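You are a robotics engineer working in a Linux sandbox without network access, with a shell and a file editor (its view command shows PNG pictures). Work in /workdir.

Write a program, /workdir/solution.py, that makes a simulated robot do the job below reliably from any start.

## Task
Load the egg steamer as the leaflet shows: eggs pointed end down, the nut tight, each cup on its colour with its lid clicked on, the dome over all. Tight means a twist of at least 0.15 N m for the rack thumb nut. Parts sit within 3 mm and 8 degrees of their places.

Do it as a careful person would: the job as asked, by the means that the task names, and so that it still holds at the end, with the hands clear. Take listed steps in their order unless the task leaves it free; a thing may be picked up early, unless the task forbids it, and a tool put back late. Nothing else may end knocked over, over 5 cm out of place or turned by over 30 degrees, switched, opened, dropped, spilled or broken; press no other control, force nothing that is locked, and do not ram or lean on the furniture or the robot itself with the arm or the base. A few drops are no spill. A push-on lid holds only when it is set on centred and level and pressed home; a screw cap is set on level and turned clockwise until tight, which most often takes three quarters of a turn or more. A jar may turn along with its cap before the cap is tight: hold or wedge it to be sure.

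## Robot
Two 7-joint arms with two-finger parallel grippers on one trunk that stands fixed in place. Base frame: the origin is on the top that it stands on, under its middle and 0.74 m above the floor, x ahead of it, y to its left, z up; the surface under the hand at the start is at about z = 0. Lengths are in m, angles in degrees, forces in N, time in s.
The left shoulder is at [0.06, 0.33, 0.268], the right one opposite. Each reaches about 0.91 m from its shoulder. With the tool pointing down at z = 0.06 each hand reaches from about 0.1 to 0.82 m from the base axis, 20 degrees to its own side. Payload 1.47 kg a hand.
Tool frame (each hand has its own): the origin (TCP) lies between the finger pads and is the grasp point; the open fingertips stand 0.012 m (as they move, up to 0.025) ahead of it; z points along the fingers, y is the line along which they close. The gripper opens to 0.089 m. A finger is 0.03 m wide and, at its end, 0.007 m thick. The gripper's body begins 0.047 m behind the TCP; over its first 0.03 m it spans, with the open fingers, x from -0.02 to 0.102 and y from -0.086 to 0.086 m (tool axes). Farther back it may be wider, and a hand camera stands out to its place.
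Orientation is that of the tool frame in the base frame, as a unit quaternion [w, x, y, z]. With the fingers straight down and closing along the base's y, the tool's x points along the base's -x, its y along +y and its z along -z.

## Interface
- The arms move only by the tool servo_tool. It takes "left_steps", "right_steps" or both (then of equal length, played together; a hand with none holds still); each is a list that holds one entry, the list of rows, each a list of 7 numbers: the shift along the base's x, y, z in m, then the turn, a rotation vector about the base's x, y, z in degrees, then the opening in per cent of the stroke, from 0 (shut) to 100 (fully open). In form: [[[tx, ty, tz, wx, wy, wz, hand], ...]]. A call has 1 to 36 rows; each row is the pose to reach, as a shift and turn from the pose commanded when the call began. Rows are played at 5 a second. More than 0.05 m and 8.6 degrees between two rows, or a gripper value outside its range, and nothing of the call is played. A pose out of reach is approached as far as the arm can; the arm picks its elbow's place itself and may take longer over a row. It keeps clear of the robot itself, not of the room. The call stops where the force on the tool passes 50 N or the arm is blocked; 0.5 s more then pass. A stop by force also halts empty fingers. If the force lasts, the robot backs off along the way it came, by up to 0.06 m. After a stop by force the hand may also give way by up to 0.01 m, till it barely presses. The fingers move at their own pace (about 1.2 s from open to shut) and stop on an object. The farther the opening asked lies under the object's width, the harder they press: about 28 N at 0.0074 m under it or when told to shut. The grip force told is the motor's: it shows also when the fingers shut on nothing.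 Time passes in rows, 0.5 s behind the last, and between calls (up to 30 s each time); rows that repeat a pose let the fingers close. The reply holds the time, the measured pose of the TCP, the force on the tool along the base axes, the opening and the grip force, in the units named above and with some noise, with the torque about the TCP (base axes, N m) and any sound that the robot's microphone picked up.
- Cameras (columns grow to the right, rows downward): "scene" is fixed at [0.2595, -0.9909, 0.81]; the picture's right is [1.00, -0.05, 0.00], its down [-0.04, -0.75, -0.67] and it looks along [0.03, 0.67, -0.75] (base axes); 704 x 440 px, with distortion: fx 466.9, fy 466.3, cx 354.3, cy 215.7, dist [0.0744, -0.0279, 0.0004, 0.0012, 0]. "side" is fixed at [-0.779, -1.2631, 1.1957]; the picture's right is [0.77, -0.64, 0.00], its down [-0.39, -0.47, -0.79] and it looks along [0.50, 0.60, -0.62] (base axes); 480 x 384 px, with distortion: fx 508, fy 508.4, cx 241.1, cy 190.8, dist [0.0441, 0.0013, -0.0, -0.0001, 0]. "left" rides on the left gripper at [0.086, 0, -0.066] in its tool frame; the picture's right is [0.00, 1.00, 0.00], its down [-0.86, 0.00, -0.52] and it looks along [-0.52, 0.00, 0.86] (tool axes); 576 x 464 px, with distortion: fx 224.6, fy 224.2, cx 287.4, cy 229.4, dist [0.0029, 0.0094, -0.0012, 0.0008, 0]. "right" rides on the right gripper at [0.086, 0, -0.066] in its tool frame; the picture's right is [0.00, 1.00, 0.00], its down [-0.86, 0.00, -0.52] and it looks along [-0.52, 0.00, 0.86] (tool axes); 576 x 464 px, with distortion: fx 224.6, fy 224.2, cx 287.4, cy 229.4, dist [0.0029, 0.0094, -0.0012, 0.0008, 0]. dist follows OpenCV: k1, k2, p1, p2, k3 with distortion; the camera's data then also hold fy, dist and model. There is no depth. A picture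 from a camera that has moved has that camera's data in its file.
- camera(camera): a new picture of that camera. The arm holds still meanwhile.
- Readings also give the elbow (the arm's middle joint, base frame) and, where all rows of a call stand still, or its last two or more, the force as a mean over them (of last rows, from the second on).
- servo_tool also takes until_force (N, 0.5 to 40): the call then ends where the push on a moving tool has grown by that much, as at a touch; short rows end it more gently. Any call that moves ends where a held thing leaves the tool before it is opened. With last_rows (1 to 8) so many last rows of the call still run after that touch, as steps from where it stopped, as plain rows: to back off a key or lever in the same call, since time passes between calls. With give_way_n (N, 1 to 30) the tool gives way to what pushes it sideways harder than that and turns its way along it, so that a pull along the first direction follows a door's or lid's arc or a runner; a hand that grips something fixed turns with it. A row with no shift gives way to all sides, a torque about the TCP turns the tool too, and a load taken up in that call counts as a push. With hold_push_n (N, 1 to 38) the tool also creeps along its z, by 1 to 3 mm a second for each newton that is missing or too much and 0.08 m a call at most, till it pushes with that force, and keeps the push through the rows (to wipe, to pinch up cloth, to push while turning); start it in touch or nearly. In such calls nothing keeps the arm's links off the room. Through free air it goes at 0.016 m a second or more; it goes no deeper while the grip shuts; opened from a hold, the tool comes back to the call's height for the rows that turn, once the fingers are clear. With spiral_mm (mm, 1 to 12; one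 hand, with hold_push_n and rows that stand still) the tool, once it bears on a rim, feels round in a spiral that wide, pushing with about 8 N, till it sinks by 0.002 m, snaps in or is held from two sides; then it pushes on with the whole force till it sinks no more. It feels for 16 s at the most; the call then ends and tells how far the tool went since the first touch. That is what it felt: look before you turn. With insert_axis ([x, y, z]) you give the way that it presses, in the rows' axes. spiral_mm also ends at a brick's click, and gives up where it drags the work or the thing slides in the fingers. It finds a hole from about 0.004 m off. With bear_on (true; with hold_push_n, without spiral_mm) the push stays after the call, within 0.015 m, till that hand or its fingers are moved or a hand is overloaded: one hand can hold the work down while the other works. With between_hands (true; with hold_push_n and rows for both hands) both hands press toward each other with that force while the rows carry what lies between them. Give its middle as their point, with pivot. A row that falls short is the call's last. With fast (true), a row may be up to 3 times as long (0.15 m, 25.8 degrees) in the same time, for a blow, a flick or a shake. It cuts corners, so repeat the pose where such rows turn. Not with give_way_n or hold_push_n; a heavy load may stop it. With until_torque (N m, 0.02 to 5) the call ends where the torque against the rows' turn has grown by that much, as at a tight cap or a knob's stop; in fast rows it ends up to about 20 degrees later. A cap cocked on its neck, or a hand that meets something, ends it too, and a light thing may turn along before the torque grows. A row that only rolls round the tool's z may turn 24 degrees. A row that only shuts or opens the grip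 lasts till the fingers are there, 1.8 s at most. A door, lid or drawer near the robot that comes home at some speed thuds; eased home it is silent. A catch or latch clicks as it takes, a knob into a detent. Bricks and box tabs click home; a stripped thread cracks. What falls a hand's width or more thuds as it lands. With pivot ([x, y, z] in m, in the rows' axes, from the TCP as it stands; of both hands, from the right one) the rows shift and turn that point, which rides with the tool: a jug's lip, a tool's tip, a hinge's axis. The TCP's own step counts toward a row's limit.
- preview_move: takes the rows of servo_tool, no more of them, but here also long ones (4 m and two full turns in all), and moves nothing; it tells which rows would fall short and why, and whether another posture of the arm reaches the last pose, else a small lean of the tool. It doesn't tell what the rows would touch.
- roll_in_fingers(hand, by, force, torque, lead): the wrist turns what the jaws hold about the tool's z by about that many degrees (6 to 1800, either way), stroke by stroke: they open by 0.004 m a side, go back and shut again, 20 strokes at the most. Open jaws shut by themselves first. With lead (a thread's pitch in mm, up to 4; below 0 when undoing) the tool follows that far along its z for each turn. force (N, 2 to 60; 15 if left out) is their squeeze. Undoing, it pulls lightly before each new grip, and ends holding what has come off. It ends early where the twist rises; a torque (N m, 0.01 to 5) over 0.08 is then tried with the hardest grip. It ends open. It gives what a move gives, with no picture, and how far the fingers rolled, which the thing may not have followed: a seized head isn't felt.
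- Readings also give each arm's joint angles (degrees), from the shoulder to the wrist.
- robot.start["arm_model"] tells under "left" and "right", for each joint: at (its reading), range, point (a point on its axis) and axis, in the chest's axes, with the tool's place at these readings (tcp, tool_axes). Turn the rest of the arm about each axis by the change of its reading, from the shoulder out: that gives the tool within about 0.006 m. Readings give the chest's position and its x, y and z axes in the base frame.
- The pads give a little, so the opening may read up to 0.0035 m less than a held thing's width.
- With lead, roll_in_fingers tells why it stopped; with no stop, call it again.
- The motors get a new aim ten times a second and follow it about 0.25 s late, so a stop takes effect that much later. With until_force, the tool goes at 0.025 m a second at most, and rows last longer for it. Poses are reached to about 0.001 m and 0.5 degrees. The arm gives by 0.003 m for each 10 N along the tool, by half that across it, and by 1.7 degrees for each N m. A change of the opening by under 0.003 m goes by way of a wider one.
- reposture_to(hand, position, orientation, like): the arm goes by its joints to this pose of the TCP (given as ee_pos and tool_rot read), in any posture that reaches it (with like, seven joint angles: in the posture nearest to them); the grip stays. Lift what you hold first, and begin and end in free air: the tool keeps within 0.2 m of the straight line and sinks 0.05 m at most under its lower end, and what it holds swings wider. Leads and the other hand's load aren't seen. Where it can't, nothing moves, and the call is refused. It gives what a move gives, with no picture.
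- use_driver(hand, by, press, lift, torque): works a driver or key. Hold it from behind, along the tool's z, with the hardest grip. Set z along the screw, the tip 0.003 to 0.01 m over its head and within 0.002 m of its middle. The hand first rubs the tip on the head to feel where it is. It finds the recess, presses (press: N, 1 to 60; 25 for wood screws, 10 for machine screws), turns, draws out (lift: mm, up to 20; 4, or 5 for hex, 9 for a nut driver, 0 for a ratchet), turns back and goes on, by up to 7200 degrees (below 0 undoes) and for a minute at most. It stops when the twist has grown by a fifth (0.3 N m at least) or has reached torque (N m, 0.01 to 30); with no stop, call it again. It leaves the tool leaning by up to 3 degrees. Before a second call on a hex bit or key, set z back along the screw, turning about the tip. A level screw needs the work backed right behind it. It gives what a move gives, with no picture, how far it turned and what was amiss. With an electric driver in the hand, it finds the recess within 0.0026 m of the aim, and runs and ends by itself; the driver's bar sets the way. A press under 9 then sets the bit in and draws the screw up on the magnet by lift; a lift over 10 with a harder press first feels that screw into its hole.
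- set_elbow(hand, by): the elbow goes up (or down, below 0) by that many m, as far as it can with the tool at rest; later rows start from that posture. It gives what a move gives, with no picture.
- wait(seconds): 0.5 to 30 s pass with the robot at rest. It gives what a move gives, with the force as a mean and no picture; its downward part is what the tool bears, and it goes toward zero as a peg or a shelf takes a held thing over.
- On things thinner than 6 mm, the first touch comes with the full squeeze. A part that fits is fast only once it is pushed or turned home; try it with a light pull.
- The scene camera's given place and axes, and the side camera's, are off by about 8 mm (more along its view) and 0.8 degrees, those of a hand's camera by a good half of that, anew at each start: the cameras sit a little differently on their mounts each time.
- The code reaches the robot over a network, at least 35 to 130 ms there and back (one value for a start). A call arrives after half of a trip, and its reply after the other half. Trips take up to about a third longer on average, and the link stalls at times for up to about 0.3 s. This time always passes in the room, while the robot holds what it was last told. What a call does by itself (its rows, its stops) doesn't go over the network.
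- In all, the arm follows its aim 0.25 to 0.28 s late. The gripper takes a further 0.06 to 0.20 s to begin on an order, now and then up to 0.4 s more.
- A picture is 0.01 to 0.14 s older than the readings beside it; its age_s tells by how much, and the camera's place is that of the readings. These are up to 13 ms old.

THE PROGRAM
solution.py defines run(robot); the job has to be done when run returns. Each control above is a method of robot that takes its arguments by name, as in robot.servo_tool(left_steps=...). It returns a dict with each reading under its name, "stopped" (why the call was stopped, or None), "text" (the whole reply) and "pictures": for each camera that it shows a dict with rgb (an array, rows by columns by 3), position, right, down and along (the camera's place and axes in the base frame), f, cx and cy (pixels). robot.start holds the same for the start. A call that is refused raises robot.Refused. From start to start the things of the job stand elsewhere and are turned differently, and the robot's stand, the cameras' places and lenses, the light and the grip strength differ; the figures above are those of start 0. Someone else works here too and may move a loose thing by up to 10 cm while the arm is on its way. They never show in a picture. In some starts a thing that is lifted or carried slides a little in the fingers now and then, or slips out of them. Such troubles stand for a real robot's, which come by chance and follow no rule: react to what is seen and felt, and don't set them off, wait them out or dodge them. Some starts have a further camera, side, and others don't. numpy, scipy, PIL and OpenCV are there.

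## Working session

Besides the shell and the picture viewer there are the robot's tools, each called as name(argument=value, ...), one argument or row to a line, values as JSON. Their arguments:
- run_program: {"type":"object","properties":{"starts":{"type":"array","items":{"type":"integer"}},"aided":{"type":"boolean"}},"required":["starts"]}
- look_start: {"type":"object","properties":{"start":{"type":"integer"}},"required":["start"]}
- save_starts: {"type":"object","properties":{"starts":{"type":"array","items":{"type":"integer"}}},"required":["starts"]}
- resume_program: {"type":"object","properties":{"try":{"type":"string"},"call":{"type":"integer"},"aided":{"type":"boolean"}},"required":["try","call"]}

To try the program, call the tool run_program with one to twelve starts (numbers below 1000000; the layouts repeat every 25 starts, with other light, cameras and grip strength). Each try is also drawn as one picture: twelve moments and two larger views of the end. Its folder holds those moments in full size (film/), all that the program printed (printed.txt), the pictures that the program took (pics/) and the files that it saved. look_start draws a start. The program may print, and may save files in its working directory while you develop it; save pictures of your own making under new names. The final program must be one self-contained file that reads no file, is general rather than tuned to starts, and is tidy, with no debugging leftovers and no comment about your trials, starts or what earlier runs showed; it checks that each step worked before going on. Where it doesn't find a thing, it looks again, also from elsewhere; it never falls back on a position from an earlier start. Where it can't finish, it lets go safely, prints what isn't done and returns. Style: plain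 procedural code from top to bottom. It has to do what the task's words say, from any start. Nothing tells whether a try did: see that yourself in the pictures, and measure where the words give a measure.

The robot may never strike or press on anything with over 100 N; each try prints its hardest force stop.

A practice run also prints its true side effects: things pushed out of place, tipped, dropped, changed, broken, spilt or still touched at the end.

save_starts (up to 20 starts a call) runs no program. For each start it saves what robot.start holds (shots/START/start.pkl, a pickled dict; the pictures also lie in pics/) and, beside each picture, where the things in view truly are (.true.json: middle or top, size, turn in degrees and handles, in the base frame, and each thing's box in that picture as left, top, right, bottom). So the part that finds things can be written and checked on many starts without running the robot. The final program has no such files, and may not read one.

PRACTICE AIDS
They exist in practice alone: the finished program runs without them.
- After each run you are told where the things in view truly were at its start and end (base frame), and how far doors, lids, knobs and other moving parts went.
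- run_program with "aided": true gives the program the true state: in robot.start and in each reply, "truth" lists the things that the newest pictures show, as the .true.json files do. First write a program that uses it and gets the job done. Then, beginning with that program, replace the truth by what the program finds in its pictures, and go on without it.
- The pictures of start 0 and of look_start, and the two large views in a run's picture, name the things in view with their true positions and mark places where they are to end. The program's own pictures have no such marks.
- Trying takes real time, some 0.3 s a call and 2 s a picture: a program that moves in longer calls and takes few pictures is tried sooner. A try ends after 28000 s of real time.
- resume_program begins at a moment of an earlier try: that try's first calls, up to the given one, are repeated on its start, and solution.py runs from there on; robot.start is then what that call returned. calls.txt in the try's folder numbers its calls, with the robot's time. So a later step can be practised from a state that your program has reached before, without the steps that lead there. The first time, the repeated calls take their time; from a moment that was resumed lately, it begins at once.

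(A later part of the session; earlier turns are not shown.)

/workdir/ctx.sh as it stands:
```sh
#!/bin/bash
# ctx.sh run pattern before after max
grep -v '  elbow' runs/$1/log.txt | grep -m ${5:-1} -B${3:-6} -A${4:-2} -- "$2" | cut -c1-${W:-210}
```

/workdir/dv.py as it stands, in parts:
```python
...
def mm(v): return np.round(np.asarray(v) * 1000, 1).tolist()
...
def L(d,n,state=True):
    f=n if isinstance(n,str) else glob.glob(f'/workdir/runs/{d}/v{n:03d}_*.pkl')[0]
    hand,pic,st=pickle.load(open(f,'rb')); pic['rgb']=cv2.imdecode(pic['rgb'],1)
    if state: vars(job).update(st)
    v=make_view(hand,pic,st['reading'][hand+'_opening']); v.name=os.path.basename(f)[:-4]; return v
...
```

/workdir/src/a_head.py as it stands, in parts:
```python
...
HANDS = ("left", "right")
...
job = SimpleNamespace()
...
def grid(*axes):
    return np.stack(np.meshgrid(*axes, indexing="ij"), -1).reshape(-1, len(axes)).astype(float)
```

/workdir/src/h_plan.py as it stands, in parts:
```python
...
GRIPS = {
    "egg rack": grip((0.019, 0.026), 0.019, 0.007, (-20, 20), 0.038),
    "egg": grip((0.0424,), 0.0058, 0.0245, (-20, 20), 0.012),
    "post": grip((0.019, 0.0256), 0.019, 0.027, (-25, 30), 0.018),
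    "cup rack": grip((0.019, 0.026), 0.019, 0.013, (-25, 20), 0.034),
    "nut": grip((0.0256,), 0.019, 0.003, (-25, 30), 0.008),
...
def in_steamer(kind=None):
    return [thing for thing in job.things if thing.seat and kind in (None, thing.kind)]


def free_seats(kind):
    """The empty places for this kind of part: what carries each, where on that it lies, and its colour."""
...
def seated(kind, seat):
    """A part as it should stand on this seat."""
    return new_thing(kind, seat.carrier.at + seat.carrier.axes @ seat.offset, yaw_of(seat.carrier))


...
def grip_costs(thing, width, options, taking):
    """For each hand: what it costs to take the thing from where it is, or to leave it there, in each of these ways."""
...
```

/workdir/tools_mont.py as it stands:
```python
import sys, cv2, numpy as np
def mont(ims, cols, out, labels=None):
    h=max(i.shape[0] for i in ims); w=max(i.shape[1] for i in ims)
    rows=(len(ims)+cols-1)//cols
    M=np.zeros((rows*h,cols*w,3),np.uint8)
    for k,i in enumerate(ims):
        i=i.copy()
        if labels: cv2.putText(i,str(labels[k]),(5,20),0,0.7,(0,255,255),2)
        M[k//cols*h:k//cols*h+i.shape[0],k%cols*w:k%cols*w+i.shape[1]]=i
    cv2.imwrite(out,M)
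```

View /tmp/a.png

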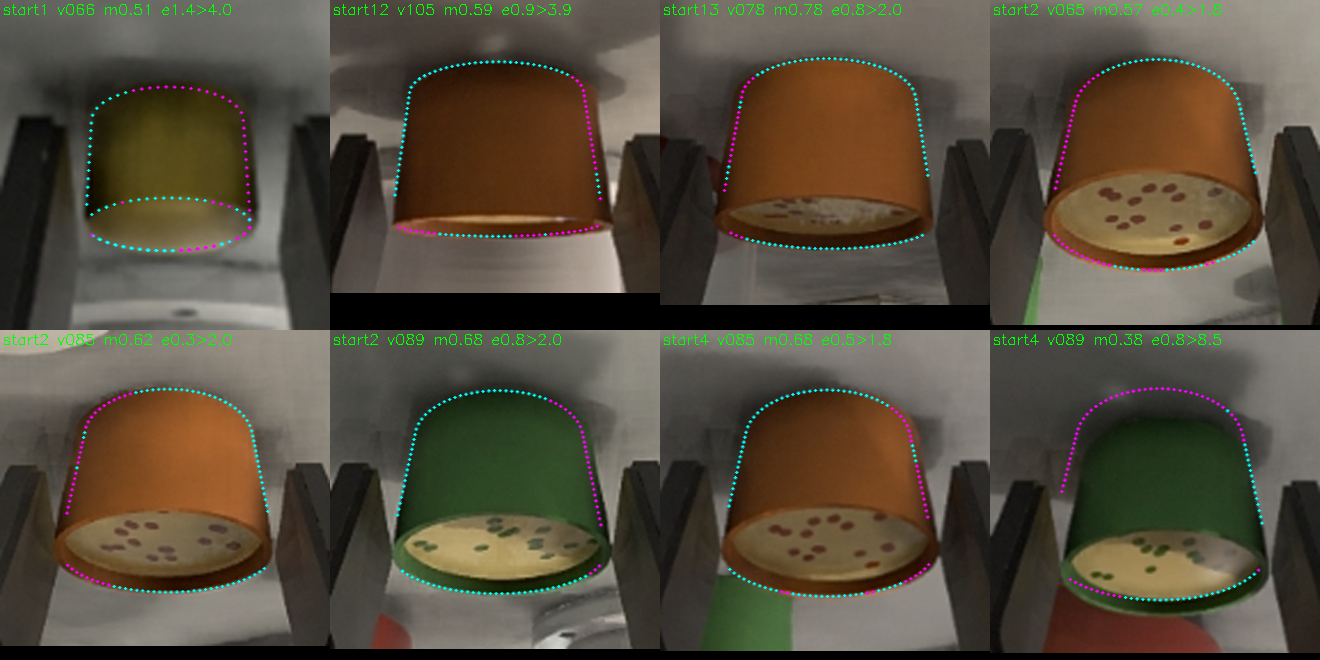

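```bash
cd /workdir && export W=170; echo ==2; ./ctx.sh 018_start2 'met something' 5 8; ./ctx.sh 018_start2 'not where it was' 4 9; echo ==5; ./ctx.sh 018_start5 'met something' 5 5;  ./ctx.sh 018_start5 'does not go' 27 0 | grep -v look| head -16; echo ==13; ./ctx.sh 018_start13 'not where it was' 3 8; echo ==1; ./ctx.sh 018_start1 'PLAN nut' 0 16
```

```text
==2
163 panel -67.5 terr[0.4, 0.2, 0.0] tilt0 yaw0.5
163 PLAN egg rack right lean 10 w 0.026 take 270 leave 90 cost 0.5 [333.2, -1.3, 0.0] call 59
172 look 17 pick_up right call 62
172    sight egg rack m0.98 s0.94 d [0.4, 0.0, 0.0] terr[0.6, 0.8, 0.0] tilt0 yaw0.0
178    servo_tool right [0.3357, 0.0003, 0.0359] [0.3, -0.1, 0.3] TOUCH []
178 !! pick_up Trouble the fingers met something on their way down
180 PLAN egg rack right lean 5 w 0.026 take 270 leave 90 cost 0.7 [333.6, -1.2, 0.0] call 65
182 look 18 pick_up right call 67
182    sight egg rack m0.98 s0.92 d [0.1, 0.1, 0.0] terr[-0.3, -0.1, 0.0] tilt0 yaw0.1
191 look 19 pick_up right call 73
191    sight egg rack m0.97 s0.78 d [-0.1, -0.5, 0.0] terr[-0.4, 0.4, 0.0] tilt0 yaw-0.2
192    fingers 0.006999999999999999 0.0261 28.5
204 look 20 set_down right call 79
204    held egg rack m0.91 d [-0.7, -0.2, -0.1] tilt0.2 terr[-1.1, -0.5, 0.4] tilt0 yaw0.2
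309 look 30 pick_up right call 129
309    sight egg m0.92 s1.00 d [0.6, -0.0, 0.0] terr[0.4, 0.4, -0.7] tilt0
317 look 31 pick_up right call 135
317    sight egg m0.32 s0.88 d [-0.5, -3.1, 0.0] terr[-0.1, -2.7, -0.7] tilt0
317 !! pick_up Trouble it is not where it was seen last
322 look 32 look_at right call 138
328 look 33 look_at right call 140
328 restock True []
328 PLAN egg right lean 5 w 0.0424 take 48 leave 24 cost 0.4 [170.4, 4.3, 0.0] call 140
336 look 34 pick_up right call 142
336    sight egg m0.92 s1.00 d [-0.0, -0.2, 0.0] terr[0.4, 0.1, -0.7] tilt0
344 look 35 pick_up right call 148
344    sight egg m0.62 s0.81 d [-0.2, -0.3, 0.0] terr[0.2, -0.2, -0.7] tilt0
345    fingers 0.0366 0.0413 9.5
==5
157 panel -66.5 terr[-0.0, -0.8, 0.0] tilt0 yaw0.5
157 PLAN egg rack right lean 10 w 0.026 take 270 leave 90 cost 0.5 [391.7, -30.7, 0.0] call 58
166 look 17 pick_up right call 61
166    sight egg rack m0.98 s0.94 d [0.2, -0.3, 0.0] terr[-0.1, 0.0, 0.0] tilt0 yaw-0.4
172    servo_tool right [0.3946, -0.0304, 0.0354] [-0.5, -0.5, -0.5] TOUCH []
172 !! pick_up Trouble the fingers met something on their way down
174 PLAN egg rack right lean 5 w 0.026 take 270 leave 90 cost 0.5 [391.9, -31.0, 0.0] call 64
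175 look 18 pick_up right call 66
175    sight egg rack m0.96 s0.93 d [0.1, 0.5, 0.0] terr[-0.0, 0.5, 0.0] tilt0 yaw-0.4
182 look 19 pick_up right call 70
182    sight egg rack m0.79 s0.77 d [-0.8, 0.2, 0.0] terr[-0.8, -0.3, 0.0] tilt0 yaw-0.4
497 PLAN cup rack right lean -5 w 0.019 take 0 leave 180 cost 0.9 [384.3, 226.8, 0.0] call 218
506    sight cup rack m0.78 s0.88 d [0.6, -1.4, 0.0] terr[-0.1, -0.6, 0.0] tilt0 yaw-0.1
512    sight cup rack m0.66 s0.75 d [0.4, 0.3, 0.0] terr[0.3, -0.3, 0.0] tilt0 yaw-0.4
514    fingers 0.0 0.0188 27.3
529    held cup rack m0.87 d [0.1, 0.0, 0.7] tilt0.4 terr[0.2, 0.6, 1.7] tilt0 yaw0.1
529    track 9 m0.31 s0.28 [-4.2, -1.7, 0.0] y0.1 terr[-4.8, -1.9, 0.0] tilt0 yaw0.4
536    servo_tool right [0.2612, -0.2643, 0.1815] [-0.2, -0.2, 0.1] TOUCH []
537    servo_tool right [0.2618, -0.2644, 0.1816] [0.9, 0.9, 0.1] TOUCH []
554    servo_tool right [0.2623, -0.265, 0.1815] [0.6, 0.6, 5.6]  ['the right tool went since the first touch: [-0.0003, -0.0009, 0.0]']
554    insert cup rack False [1.4, -1.3, 34.5] 
558    held cup rack m0.87 d [0.2, -0.1, 0.3] tilt0.5 terr[0.4, 0.4, 1.5] tilt0 yaw0.3
558    track 9 m0.27 s0.28 [-0.6, -1.0, 0.0] y-0.0 terr[-5.4, -2.9, 0.0] tilt0 yaw0.3
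562    servo_tool right [0.2611, -0.264, 0.1815] [0.6, 0.1, 0.1] TOUCH []
563    servo_tool right [0.2606, -0.2637, 0.1816] [-0.8, -0.3, -0.5] TOUCH []
580    servo_tool right [0.2613, -0.2641, 0.1814] [-1.1, 0.3, 7.8]  ['the right tool went since the first touch: [0.0002, -0.0001, 0.0]']
580    insert cup rack False [1.1, 0.6, 34.8] 
==13
752    sight cup m0.78 s1.00 d [-0.1, -0.4, 0.0] terr[-0.0, 0.0, 0.0] tilt0
758 look 60 pick_up right call 267
758    sight cup m0.00 s0.84 d [4.0, 0.0, 0.0] terr[2.0, -75.0, 0.0] tilt0
758 !! pick_up Trouble it is not where it was seen last
763 look 61 look_at right call 270
770 look 62 look_at right call 273
770 restock True []
770 PLAN cup right lean 15 w 0.0455 take 330 leave 282 cost 0.2 [236.2, -432.2, 0.0] call 273
778 look 63 pick_up right call 276
778    sight cup m0.77 s1.00 d [0.3, -0.5, 0.0] terr[1.5, -0.7, 0.0] tilt0
785 look 64 pick_up right call 282
785    sight cup m0.58 s0.85 d [-1.1, 1.3, 0.0] terr[0.4, 0.6, 0.0] tilt0
==1
717 PLAN nut left lean 25 w 0.0256 take 306 leave 30 cost 1.3 [139.1, 214.6, 0.0] call 318
733 look 65 pick_up left call 323
733    sight nut m0.92 s1.00 d [-0.3, 0.1, 0.0] terr[-1.2, 0.7, 0.0] tilt0
740 look 66 pick_up left call 327
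740    sight nut m0.51 s0.95 d [-1.1, 2.6, 0.0] terr[-2.4, 3.3, 0.0] tilt0
741    fingers 0.006600000000000002 0.0256 22.3
754 look 67 set_down left call 332
754    held nut m0.35 d [9.1, 5.3, -5.1] tilt0.5 terr[5.2, 2.8, -5.7] tilt0
754    track 10 m0.86 s0.94 [-0.5, -0.2, 0.0] y0.1 terr[-1.2, -0.1, 0.0] tilt0 yaw0.3
761    servo_tool left [0.2639, -0.2143, 0.1727] [0.2, 0.2, 0.8] TOUCH []
761    insert nut True [1.0, -1.0, 3.0] 
762    fingers 0.033600000000000005 0.0339 0.1
765 look 68 check_seated left call 338
765    sight nut m0.35 s1.00 d [1.9, 0.5, 0.0] terr[18.9, 9.3, 27.0] tilt72
784 look 69 look_at right call 344
784    fit nut m0.26 s1.00 [264.8, -212.8, 132.3] terr[16.8, 8.2, 25.3] tilt72
784    seated nut [-0.2, -0.6, 0.0] terr[16.8, 8.2, 27.0] tilt72
```

```bash
cd /workdir && python3 - <<'E'
from dv import *
for d,kind in (('018_start3','egg'),('018_start2','lid'),('018_start9','lid'),('018_start12','lid')):
    f=sorted(glob.glob(f'runs/{d}/v*.pkl'))[-1]; v=L(d,f)
    print(d,v.name,'base',mm(job.base.at),'failed',job.failed[-3:])
    T=[t for t in job.things if t.kind==kind and not t.seat]; S=free_seats(kind)
    print(' things',[(mm(t.at),t.lost) for t in T],'seats',[mm(seated(kind,s).at) for s in S],'seated',[(mm(t.at)) for t in in_steamer(kind)])
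    way=GRIPS[kind]; leans=np.arange(way.leans[0],way.leans[1]+1,5); turns=np.arange(0,360,6); options=grid(turns,leans)
    for lab,X,tk in [('take',t,True) for t in T]+[('leave',seated(kind,s),False) for s in S]:
        c=grip_costs(X,way.widths[0],options,tk)
        print('  ',lab,mm(X.at),{h[0]:np.round(c[h].reshape(len(turns),-1).min(0),1).tolist() for h in HANDS})
E
```

```text
018_start3 v040_check_seated base [228.1, -246.5, 0.0] failed [('egg', 'right', np.int64(15))]
 things [([128.5, 5.9, 0.0], False), ([182.0, -219.6, 39.8], False)] seats [[182.3, -219.4, 40.0], [182.0, -272.5, 40.0]] seated [[230.2, -193.0, 40.0], [228.5, -298.7, 40.0], [274.9, -219.7, 40.0], [273.9, -272.9, 40.0]]
   take [128.5, 5.9, 0.0] {'l': [0.2, 0.2, 0.3, 0.4, 0.7, 0.2, 0.1, 0.1, 0.1], 'r': [0.2, 0.2, 0.3, 0.4, 0.7, 0.2, 0.1, 0.1, 0.1]}
   take [182.0, -219.6, 39.8] {'l': [0.8, 0.8, 0.8, 0.8, 0.8, 0.8, 0.8, 0.8, 0.8], 'r': [0.9, 0.8, 0.9, 118.8, 150.8, 112.5, 0.6, 0.2, 0.0]}
   leave [182.3, -219.4, 40.0] {'l': [0.8, 0.8, 0.8, 0.8, 0.8, 0.8, 0.8, 0.8, 0.8], 'r': [0.8, 0.7, 0.9, 118.2, 150.1, 111.8, 0.6, 0.2, 0.0]}
   leave [182.0, -272.5, 40.0] {'l': [110.1, 110.1, 110.1, 110.1, 110.2, 110.2, 110.1, 110.1, 133.8], 'r': [116.2, 125.2, 158.4, 175.9, 188.8, 175.9, 158.4, 124.0, 116.2]}
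018_start2 v130_check_seated base [251.8, -248.2, 0.0] failed [('lid', 'right', np.int64(10)), ('lid', 'right', np.int64(5)), ('lid', 'right', np.int64(15))]
 things [([297.4, -268.1, 132.5], False)] seats [[296.7, -267.3, 135.5]] seated [[274.1, -201.4, 135.5], [233.3, -293.5, 135.5], [205.8, -227.7, 135.5]]
   take [297.4, -268.1, 132.5] {'l': [0.3, 0.3, 0.3, 0.8, 0.5, 0.4, 0.4, 0.4, 0.5], 'r': [0.1, 0.0, 0.0, 0.0, 0.0, 0.0, 0.0, 0.0, 0.0]}
   leave [296.7, -267.3, 135.5] {'l': [0.2, 0.2, 0.3, 0.6, 0.6, 0.5, 0.5, 0.4, 0.4], 'r': [0.1, 0.0, 0.0, 0.0, 0.0, 0.0, 0.0, 0.0, 0.0]}
018_start9 v100_upright_over base [236.9, -262.2, 0.0] failed [('post', 'right', np.int64(10)), ('post', 'right', np.int64(15)), ('cup', 'right', np.int64(20))]
 things [] seats [] seated [[279.3, -240.9, 135.5], [190.7, -286.4, 135.5], [257.3, -307.2, 135.5], [215.6, -217.2, 135.5]]
018_start12 v139_look_at base [300.9, -257.2, 0.0] failed [('lid', 'right', np.int64(10)), ('lid', 'right', np.int64(0)), ('lid', 'right', np.int64(15))]
 things [([270.8, -216.8, 135.5], False)] seats [[270.8, -216.8, 135.5]] seated [[261.2, -283.6, 135.5], [329.4, -298.7, 135.5], [342.6, -230.0, 135.5]]
   take [270.8, -216.8, 135.5] {'l': [0.2, 0.2, 0.3, 0.3, 0.3, 0.6, 0.7, 0.7, 0.7], 'r': [0.0, 0.0, 0.0, 0.0, 0.0, 0.0, 0.0, 0.0, 0.0]}
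   leave [270.8, -216.8, 135.5] {'l': [0.2, 0.2, 0.3, 0.3, 0.3, 0.3, 0.6, 0.7, 0.6], 'r': [0.0, 0.0, 0.0, 0.0, 0.0, 0.0, 0.0, 0.0, 0.0]}
```

```bash
cd /workdir && ls && wc -l src/* && cat build.sh && cat src/a_head.py src/b_parts.py
```

```text
build.sh
ctx.sh
dev_ba.py
dev_core.py
dev_dims.py
dev_fing.py
dev_plan.py
dev_sec.py
dev_v.py
dv.py
ed.py
lib_move.py
mkheld.py
pics
runs
shots
solution.py
src
start0
tmp
tools_mont.py
tools_view.py
   94 src/a_head.py
  113 src/b_parts.py
  230 src/c_vision.py
   71 src/collect1.py
  127 src/d_find.py
   79 src/e_room.py
  172 src/f_move.py
  106 src/h_plan.py
  173 src/i_look.py
  250 src/j_work.py
   65 src/z_dev.py
 1480 total
#!/bin/bash
cd /workdir/src; cat a_head.py b_parts.py c_vision.py d_find.py e_room.py f_move.py h_plan.py i_look.py j_work.py > ../solution.py
[ "$1" = dev ] && cat z_dev.py >> ../solution.py
cd ..; python3 -c "import ast;ast.parse(open('solution.py').read())"; wc -l solution.py
"""Load the egg steamer as its leaflet shows.

Order of work: egg rack, six eggs, tier post, cup rack, thumb nut, four cups,
four lids, dome. Parts are found by fitting their outlines to the pictures of
the hand cameras. Every part is looked at again before it is gripped, while it
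is held and after it is set down.

Lengths are in m and angles in degrees. A hand pose is [x, y, z, yaw, lean]:
yaw is the direction in which the hand's camera stands out, and lean tips the
hand about the line along which its fingers close, camera downward.
"""
import re
from types import SimpleNamespace

import cv2
import numpy as np
from scipy.spatial.transform import Rotation

HANDS = ("left", "right")
OTHER = {"left": "right", "right": "left"}
SHOULDER = {"left": np.array([0.06, 0.33, 0.268]), "right": np.array([0.06, -0.33, 0.268])}
STROKE = 0.089
CAMERA_AT = np.array([0.0864, 0.0, -0.0661])
CAMERA_AXES = np.array([[0.0, -0.8559, -0.5171], [1.0, 0.0, 0.0], [0.0, -0.5171, 0.8559]])
AREA = np.array([[-0.02, -0.82], [0.68, 0.44]])
# The robot's own trunk and arm columns, as upright cylinders (x, y, radius, bottom, top).
STAND = np.array([[0.0, 0.0, 0.054, 0, 0.06], [0.022, 0.0, 0.04, 0.06, 0.112], [-0.02, 0.0, 0.04, 0.06, 0.112],
                  [-0.07, 0.0, 0.04, 0.06, 0.5]]
                 + [[0.06, y, *rest] for y in (0.33, -0.33)
                    for rest in ((0.063, 0, 0.014), (0.048, 0, 0.16), (0.06, 0.16, 0.33))])
UP = np.array([0.0, 0.0, 1.0, 0.0, 0.0])
BARRED = 100.0

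job = SimpleNamespace()


class Trouble(Exception):
    """A step did not go as it should."""


# ---------------------------------------------------------------- geometry

def wrap(angle, period=360):
    return (angle + period / 2) % period - period / 2


def toward(angle):
    a = np.radians(angle)
    return np.stack([np.cos(a), np.sin(a), np.zeros_like(a)], -1)


def bearing(vector):
    return np.degrees(np.arctan2(vector[..., 1], vector[..., 0]))


def flat_length(vector):
    return np.hypot(vector[..., 0], vector[..., 1])


def unit(vector):
    return vector / (np.linalg.norm(vector, axis=-1, keepdims=True) + 1e-12)


def turned(points, angle):
    c, s = np.cos(np.radians(angle)), np.sin(np.radians(angle))
    x, y = c * points[..., 0] - s * points[..., 1], s * points[..., 0] + c * points[..., 1]
    return np.stack([x, y, points[..., 2] + 0 * x], -1)


def tool_axes(poses):
    """Matrices whose columns are the tool's x, y and z."""
    lean = np.radians(poses[..., 4])
    c, s, zero = np.cos(lean), np.sin(lean), 0 * lean
    columns = [c, zero, -s], [zero, zero - 1, zero], [-s, zero, -c]
    return np.stack([turned(np.stack(column, -1), poses[..., 3]) for column in columns], -1)


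def to_polar(hand, poses):
    """Poses as radius, heading, height, wrist twist and lean about the hand's shoulder."""
    out = poses[..., :3] - SHOULDER[hand]
    heading = bearing(out)
    twist = wrap(poses[..., 3] - heading)
    return np.stack([flat_length(out), heading, poses[..., 2], twist, poses[..., 4]], -1)


def from_polar(hand, polar):
    radius, heading, z, twist, lean = np.moveaxis(np.asarray(polar, float), -1, 0)
    x, y, _ = np.moveaxis(SHOULDER[hand] + np.asarray(radius)[..., None] * toward(heading), -1, 0)
    return np.stack([x, y, z, heading + twist, lean], -1)


def grid(*axes):
    return np.stack(np.meshgrid(*axes, indexing="ij"), -1).reshape(-1, len(axes)).astype(float)


# ------------------------------------------------------------------- parts

def lathe(*profile, at=(0, 0, 0)):
    """Points on a round body, from (radius, height) pairs."""
    ring = toward(np.arange(0, 360, 6.0))
    return np.concatenate([ring * radius + at + z * UP[:3] for radius, z in profile])


def block(half_x, half_y, *heights):
    return grid([-half_x, half_x], [-half_y, half_y], heights)


def dots(radius, z, count=8):
    return toward(np.arange(count) * 360 / count) * radius + z * UP[:3]


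def shape(edges, solids, marks, period=0, masks_itself=False, **hues):
    """What a part looks like and what room it takes.

    Edges are convex bodies, each with the colour step from outside its outline to inside. Solids
    are upright cylinders (x, y, radius, height) that hold the part. At its marks it shows hues
    within the given ranges. Period is the turn after which it looks the same, 0 for a round part.
    """
    return SimpleNamespace(edges=edges, solids=np.array(solids, float), marks=marks, hues=hues,
                           period=period, masks_itself=masks_itself, radius=solids[0][2])


LIGHT, DARK, ANY = (1, 0, 0), (-1, 0, 0), (0, 0, 0)
RED, NOT_RED, YELLOW, BLUE = (0, 1, 0), (0, -1, 0), (0, 0, 1), (0, -0.4, -0.9)
TINT = {"orange": (0, 0.7, 0.7), "green": (0, -0.7, 0.7)}
GREY = {"red": (-0.09, 0.12), "yellow": (-0.18, 0.2)}
EGG_SEATS, CUP_SEATS = dots(0.0531, 0, 6), turned(dots(0.049, 0, 4), 45)
CUP_COLOURS = ("green", "orange", "green", "orange")
EGG_PROFILE = [(0.0212 * np.sin(a) * (1 + 0.15 * np.cos(a)), 0.0323 + 0.029 * np.cos(a))
               for a in np.linspace(0, np.pi, 25)]

COUNTS = {"egg rack": 1, "base": 1, "cup rack": 1, "dome": 1, "cup": 4, "egg": 6, "post": 1, "nut": 1, "lid": 4}
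SHAPES = {
    "base": shape(
        [(lathe((0.0897, 0.011), (0.0897, 0.0387)), RED), (lathe((0.0903, 0.04), (0.0903, 0.0546)), ANY)],
        [(0, 0, 0.09, 0.054), (0, 0, 0.009, 0.078)],
        dots(0.09, 0.025, 24), masks_itself=True, red=(0.5, 2), yellow=(0.1, 0.65)),
    "egg rack": shape(
        [(lathe((radius, 0.0194), at=seat), step)
         for seat in EGG_SEATS for radius, step in ((0.0217, LIGHT), (0.0185, DARK))],
        [(0, 0, 0.078, 0.0042), (0, 0, 0.016, 0.02)] + [(x, y, 0.0217, 0.0194) for x, y, _ in EGG_SEATS],
        np.r_[dots(0.035, 0.015), dots(0.065, 0.015, 12)], period=60, grain=(0.03, 0.2), **GREY),
    "hub": shape([(block(0.013, 0.0095, 0.02), LIGHT), (block(0.0085, 0.005, 0.016), DARK)], [(0, 0, 0.016, 0.02)], None),
    "egg": shape(
        [(lathe(*EGG_PROFILE), TINT["orange"])],
        [(0, 0, 0.0215, 0.046), (0, 0, 0.02, 0.052), (0, 0, 0.017, 0.057), (0, 0, 0.012, 0.0613)],
        dots(0.015, 0.037), red=(0.3, 0.58), yellow=(0.3, 0.68)),
    "post": shape(
        [(block(0.0128, 0.0091, 0, 0.0475), DARK)],
        [(0, 0, 0.016, 0.048), (0, 0, 0.009, 0.068), (0, 0, 0.005, 0.082)],
        np.r_[dots(0.007, 0.005, 4), dots(0.007, 0.045, 4)], period=180, light=(0, 0.6), **GREY),
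    "cup rack": shape(
        [(lathe((0.0276, 0.0043), (0.0276, 0.011), at=seat), TINT[colour])
         for seat, colour in zip(CUP_SEATS, CUP_COLOURS)] + [(lathe((0.077, 0), (0.077, 0.0043)), BLUE)],
        [(0, 0, 0.077, 0.0043), (0, 0, 0.016, 0.02)] + [(x, y, 0.0276, 0.011) for x, y, _ in CUP_SEATS],
        np.r_[dots(0.035, 0.004), dots(0.065, 0.004, 12)], period=180, masks_itself=True,
        red=(-0.35, -0.06), yellow=(-0.6, -0.12)),
    "nut": shape(
        [(lathe((0.0124, 0), (0.0124, 0.0172)), YELLOW), (lathe((0.0124, 0.0172)), (0.5, 0, 0.85))], [(0, 0, 0.0128, 0.018)],
        dots(0.008, 0.014), red=(0.05, 0.38), yellow=(0.5, 1.5)),
    "cup": shape(
        [(lathe((0.021, 0), (0.023, 0.0297)), YELLOW)], [(0, 0, 0.023, 0.03)],
        dots(0.014, 0.027), red=(-0.03, 0.34), yellow=(0.2, 0.65)),
    "lid": shape(
        [(lathe((0.0265, 0.0103)), LIGHT)], [(0, 0, 0.0265, 0.0103)],
        dots(0.02, 0.0103), light=(1.08, 9), **GREY),
    "dome": shape(
        [(lathe((0.085, 0), (0.085, 0.0082)), (-0.4, 0.9, 0)), (lathe((0.0178, 0.1238), (0.0153, 0.148)), DARK)],
        [(0, 0, 0.085, 0.112), (0, 0, 0.065, 0.124), (0, 0, 0.018, 0.149)],
        dots(0.011, 0.142), light=(0, 0.65), **GREY),
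}


def new_thing(kind, at, yaw=0.0):
    return SimpleNamespace(kind=kind, at=np.array(at, float), axes=turned(np.eye(3), yaw).T,
                           colour=None, seat=None, lost=False)


def known(without=None):
    return [thing for thing in job.things if not thing.lost and thing is not without]


def yaw_of(thing):
    return float(bearing(thing.axes[:, 0]))


def solids_of(things):
    """Upright cylinders (x, y, radius, bottom, top) that hold these things."""
    rows = [np.empty((0, 5))]
    for thing in things:
        solids = SHAPES[thing.kind].solids
        centres = thing.at + (solids[:, :3] * [1, 1, 0]) @ thing.axes.T
        rows.append(np.column_stack([centres[:, :2], solids[:, 2], centres[:, 2], centres[:, 2] + solids[:, 3]]))
    return np.concatenate(rows)


def fingertip(opening):
    """How far the fingertips stand ahead of the TCP."""
    return np.sqrt(0.055**2 - (opening / 2 - 0.009)**2) - 0.030


def finger_sections(opening):
    """Cross-sections (z, half width, inner y, outer y) of one finger, from its tip back."""
    sections = np.array([(0, 13, 0, 7), (-16, 15, 0, 7), (-18, 15, 0, 12), (-40, 15, 0, 13),
                         (-48, 17, 0, 22), (-62, 19, 0, 44), (-85, 19, 0, 44)]) / 1000
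    return sections + [fingertip(opening), 0, opening / 2, opening / 2]
```

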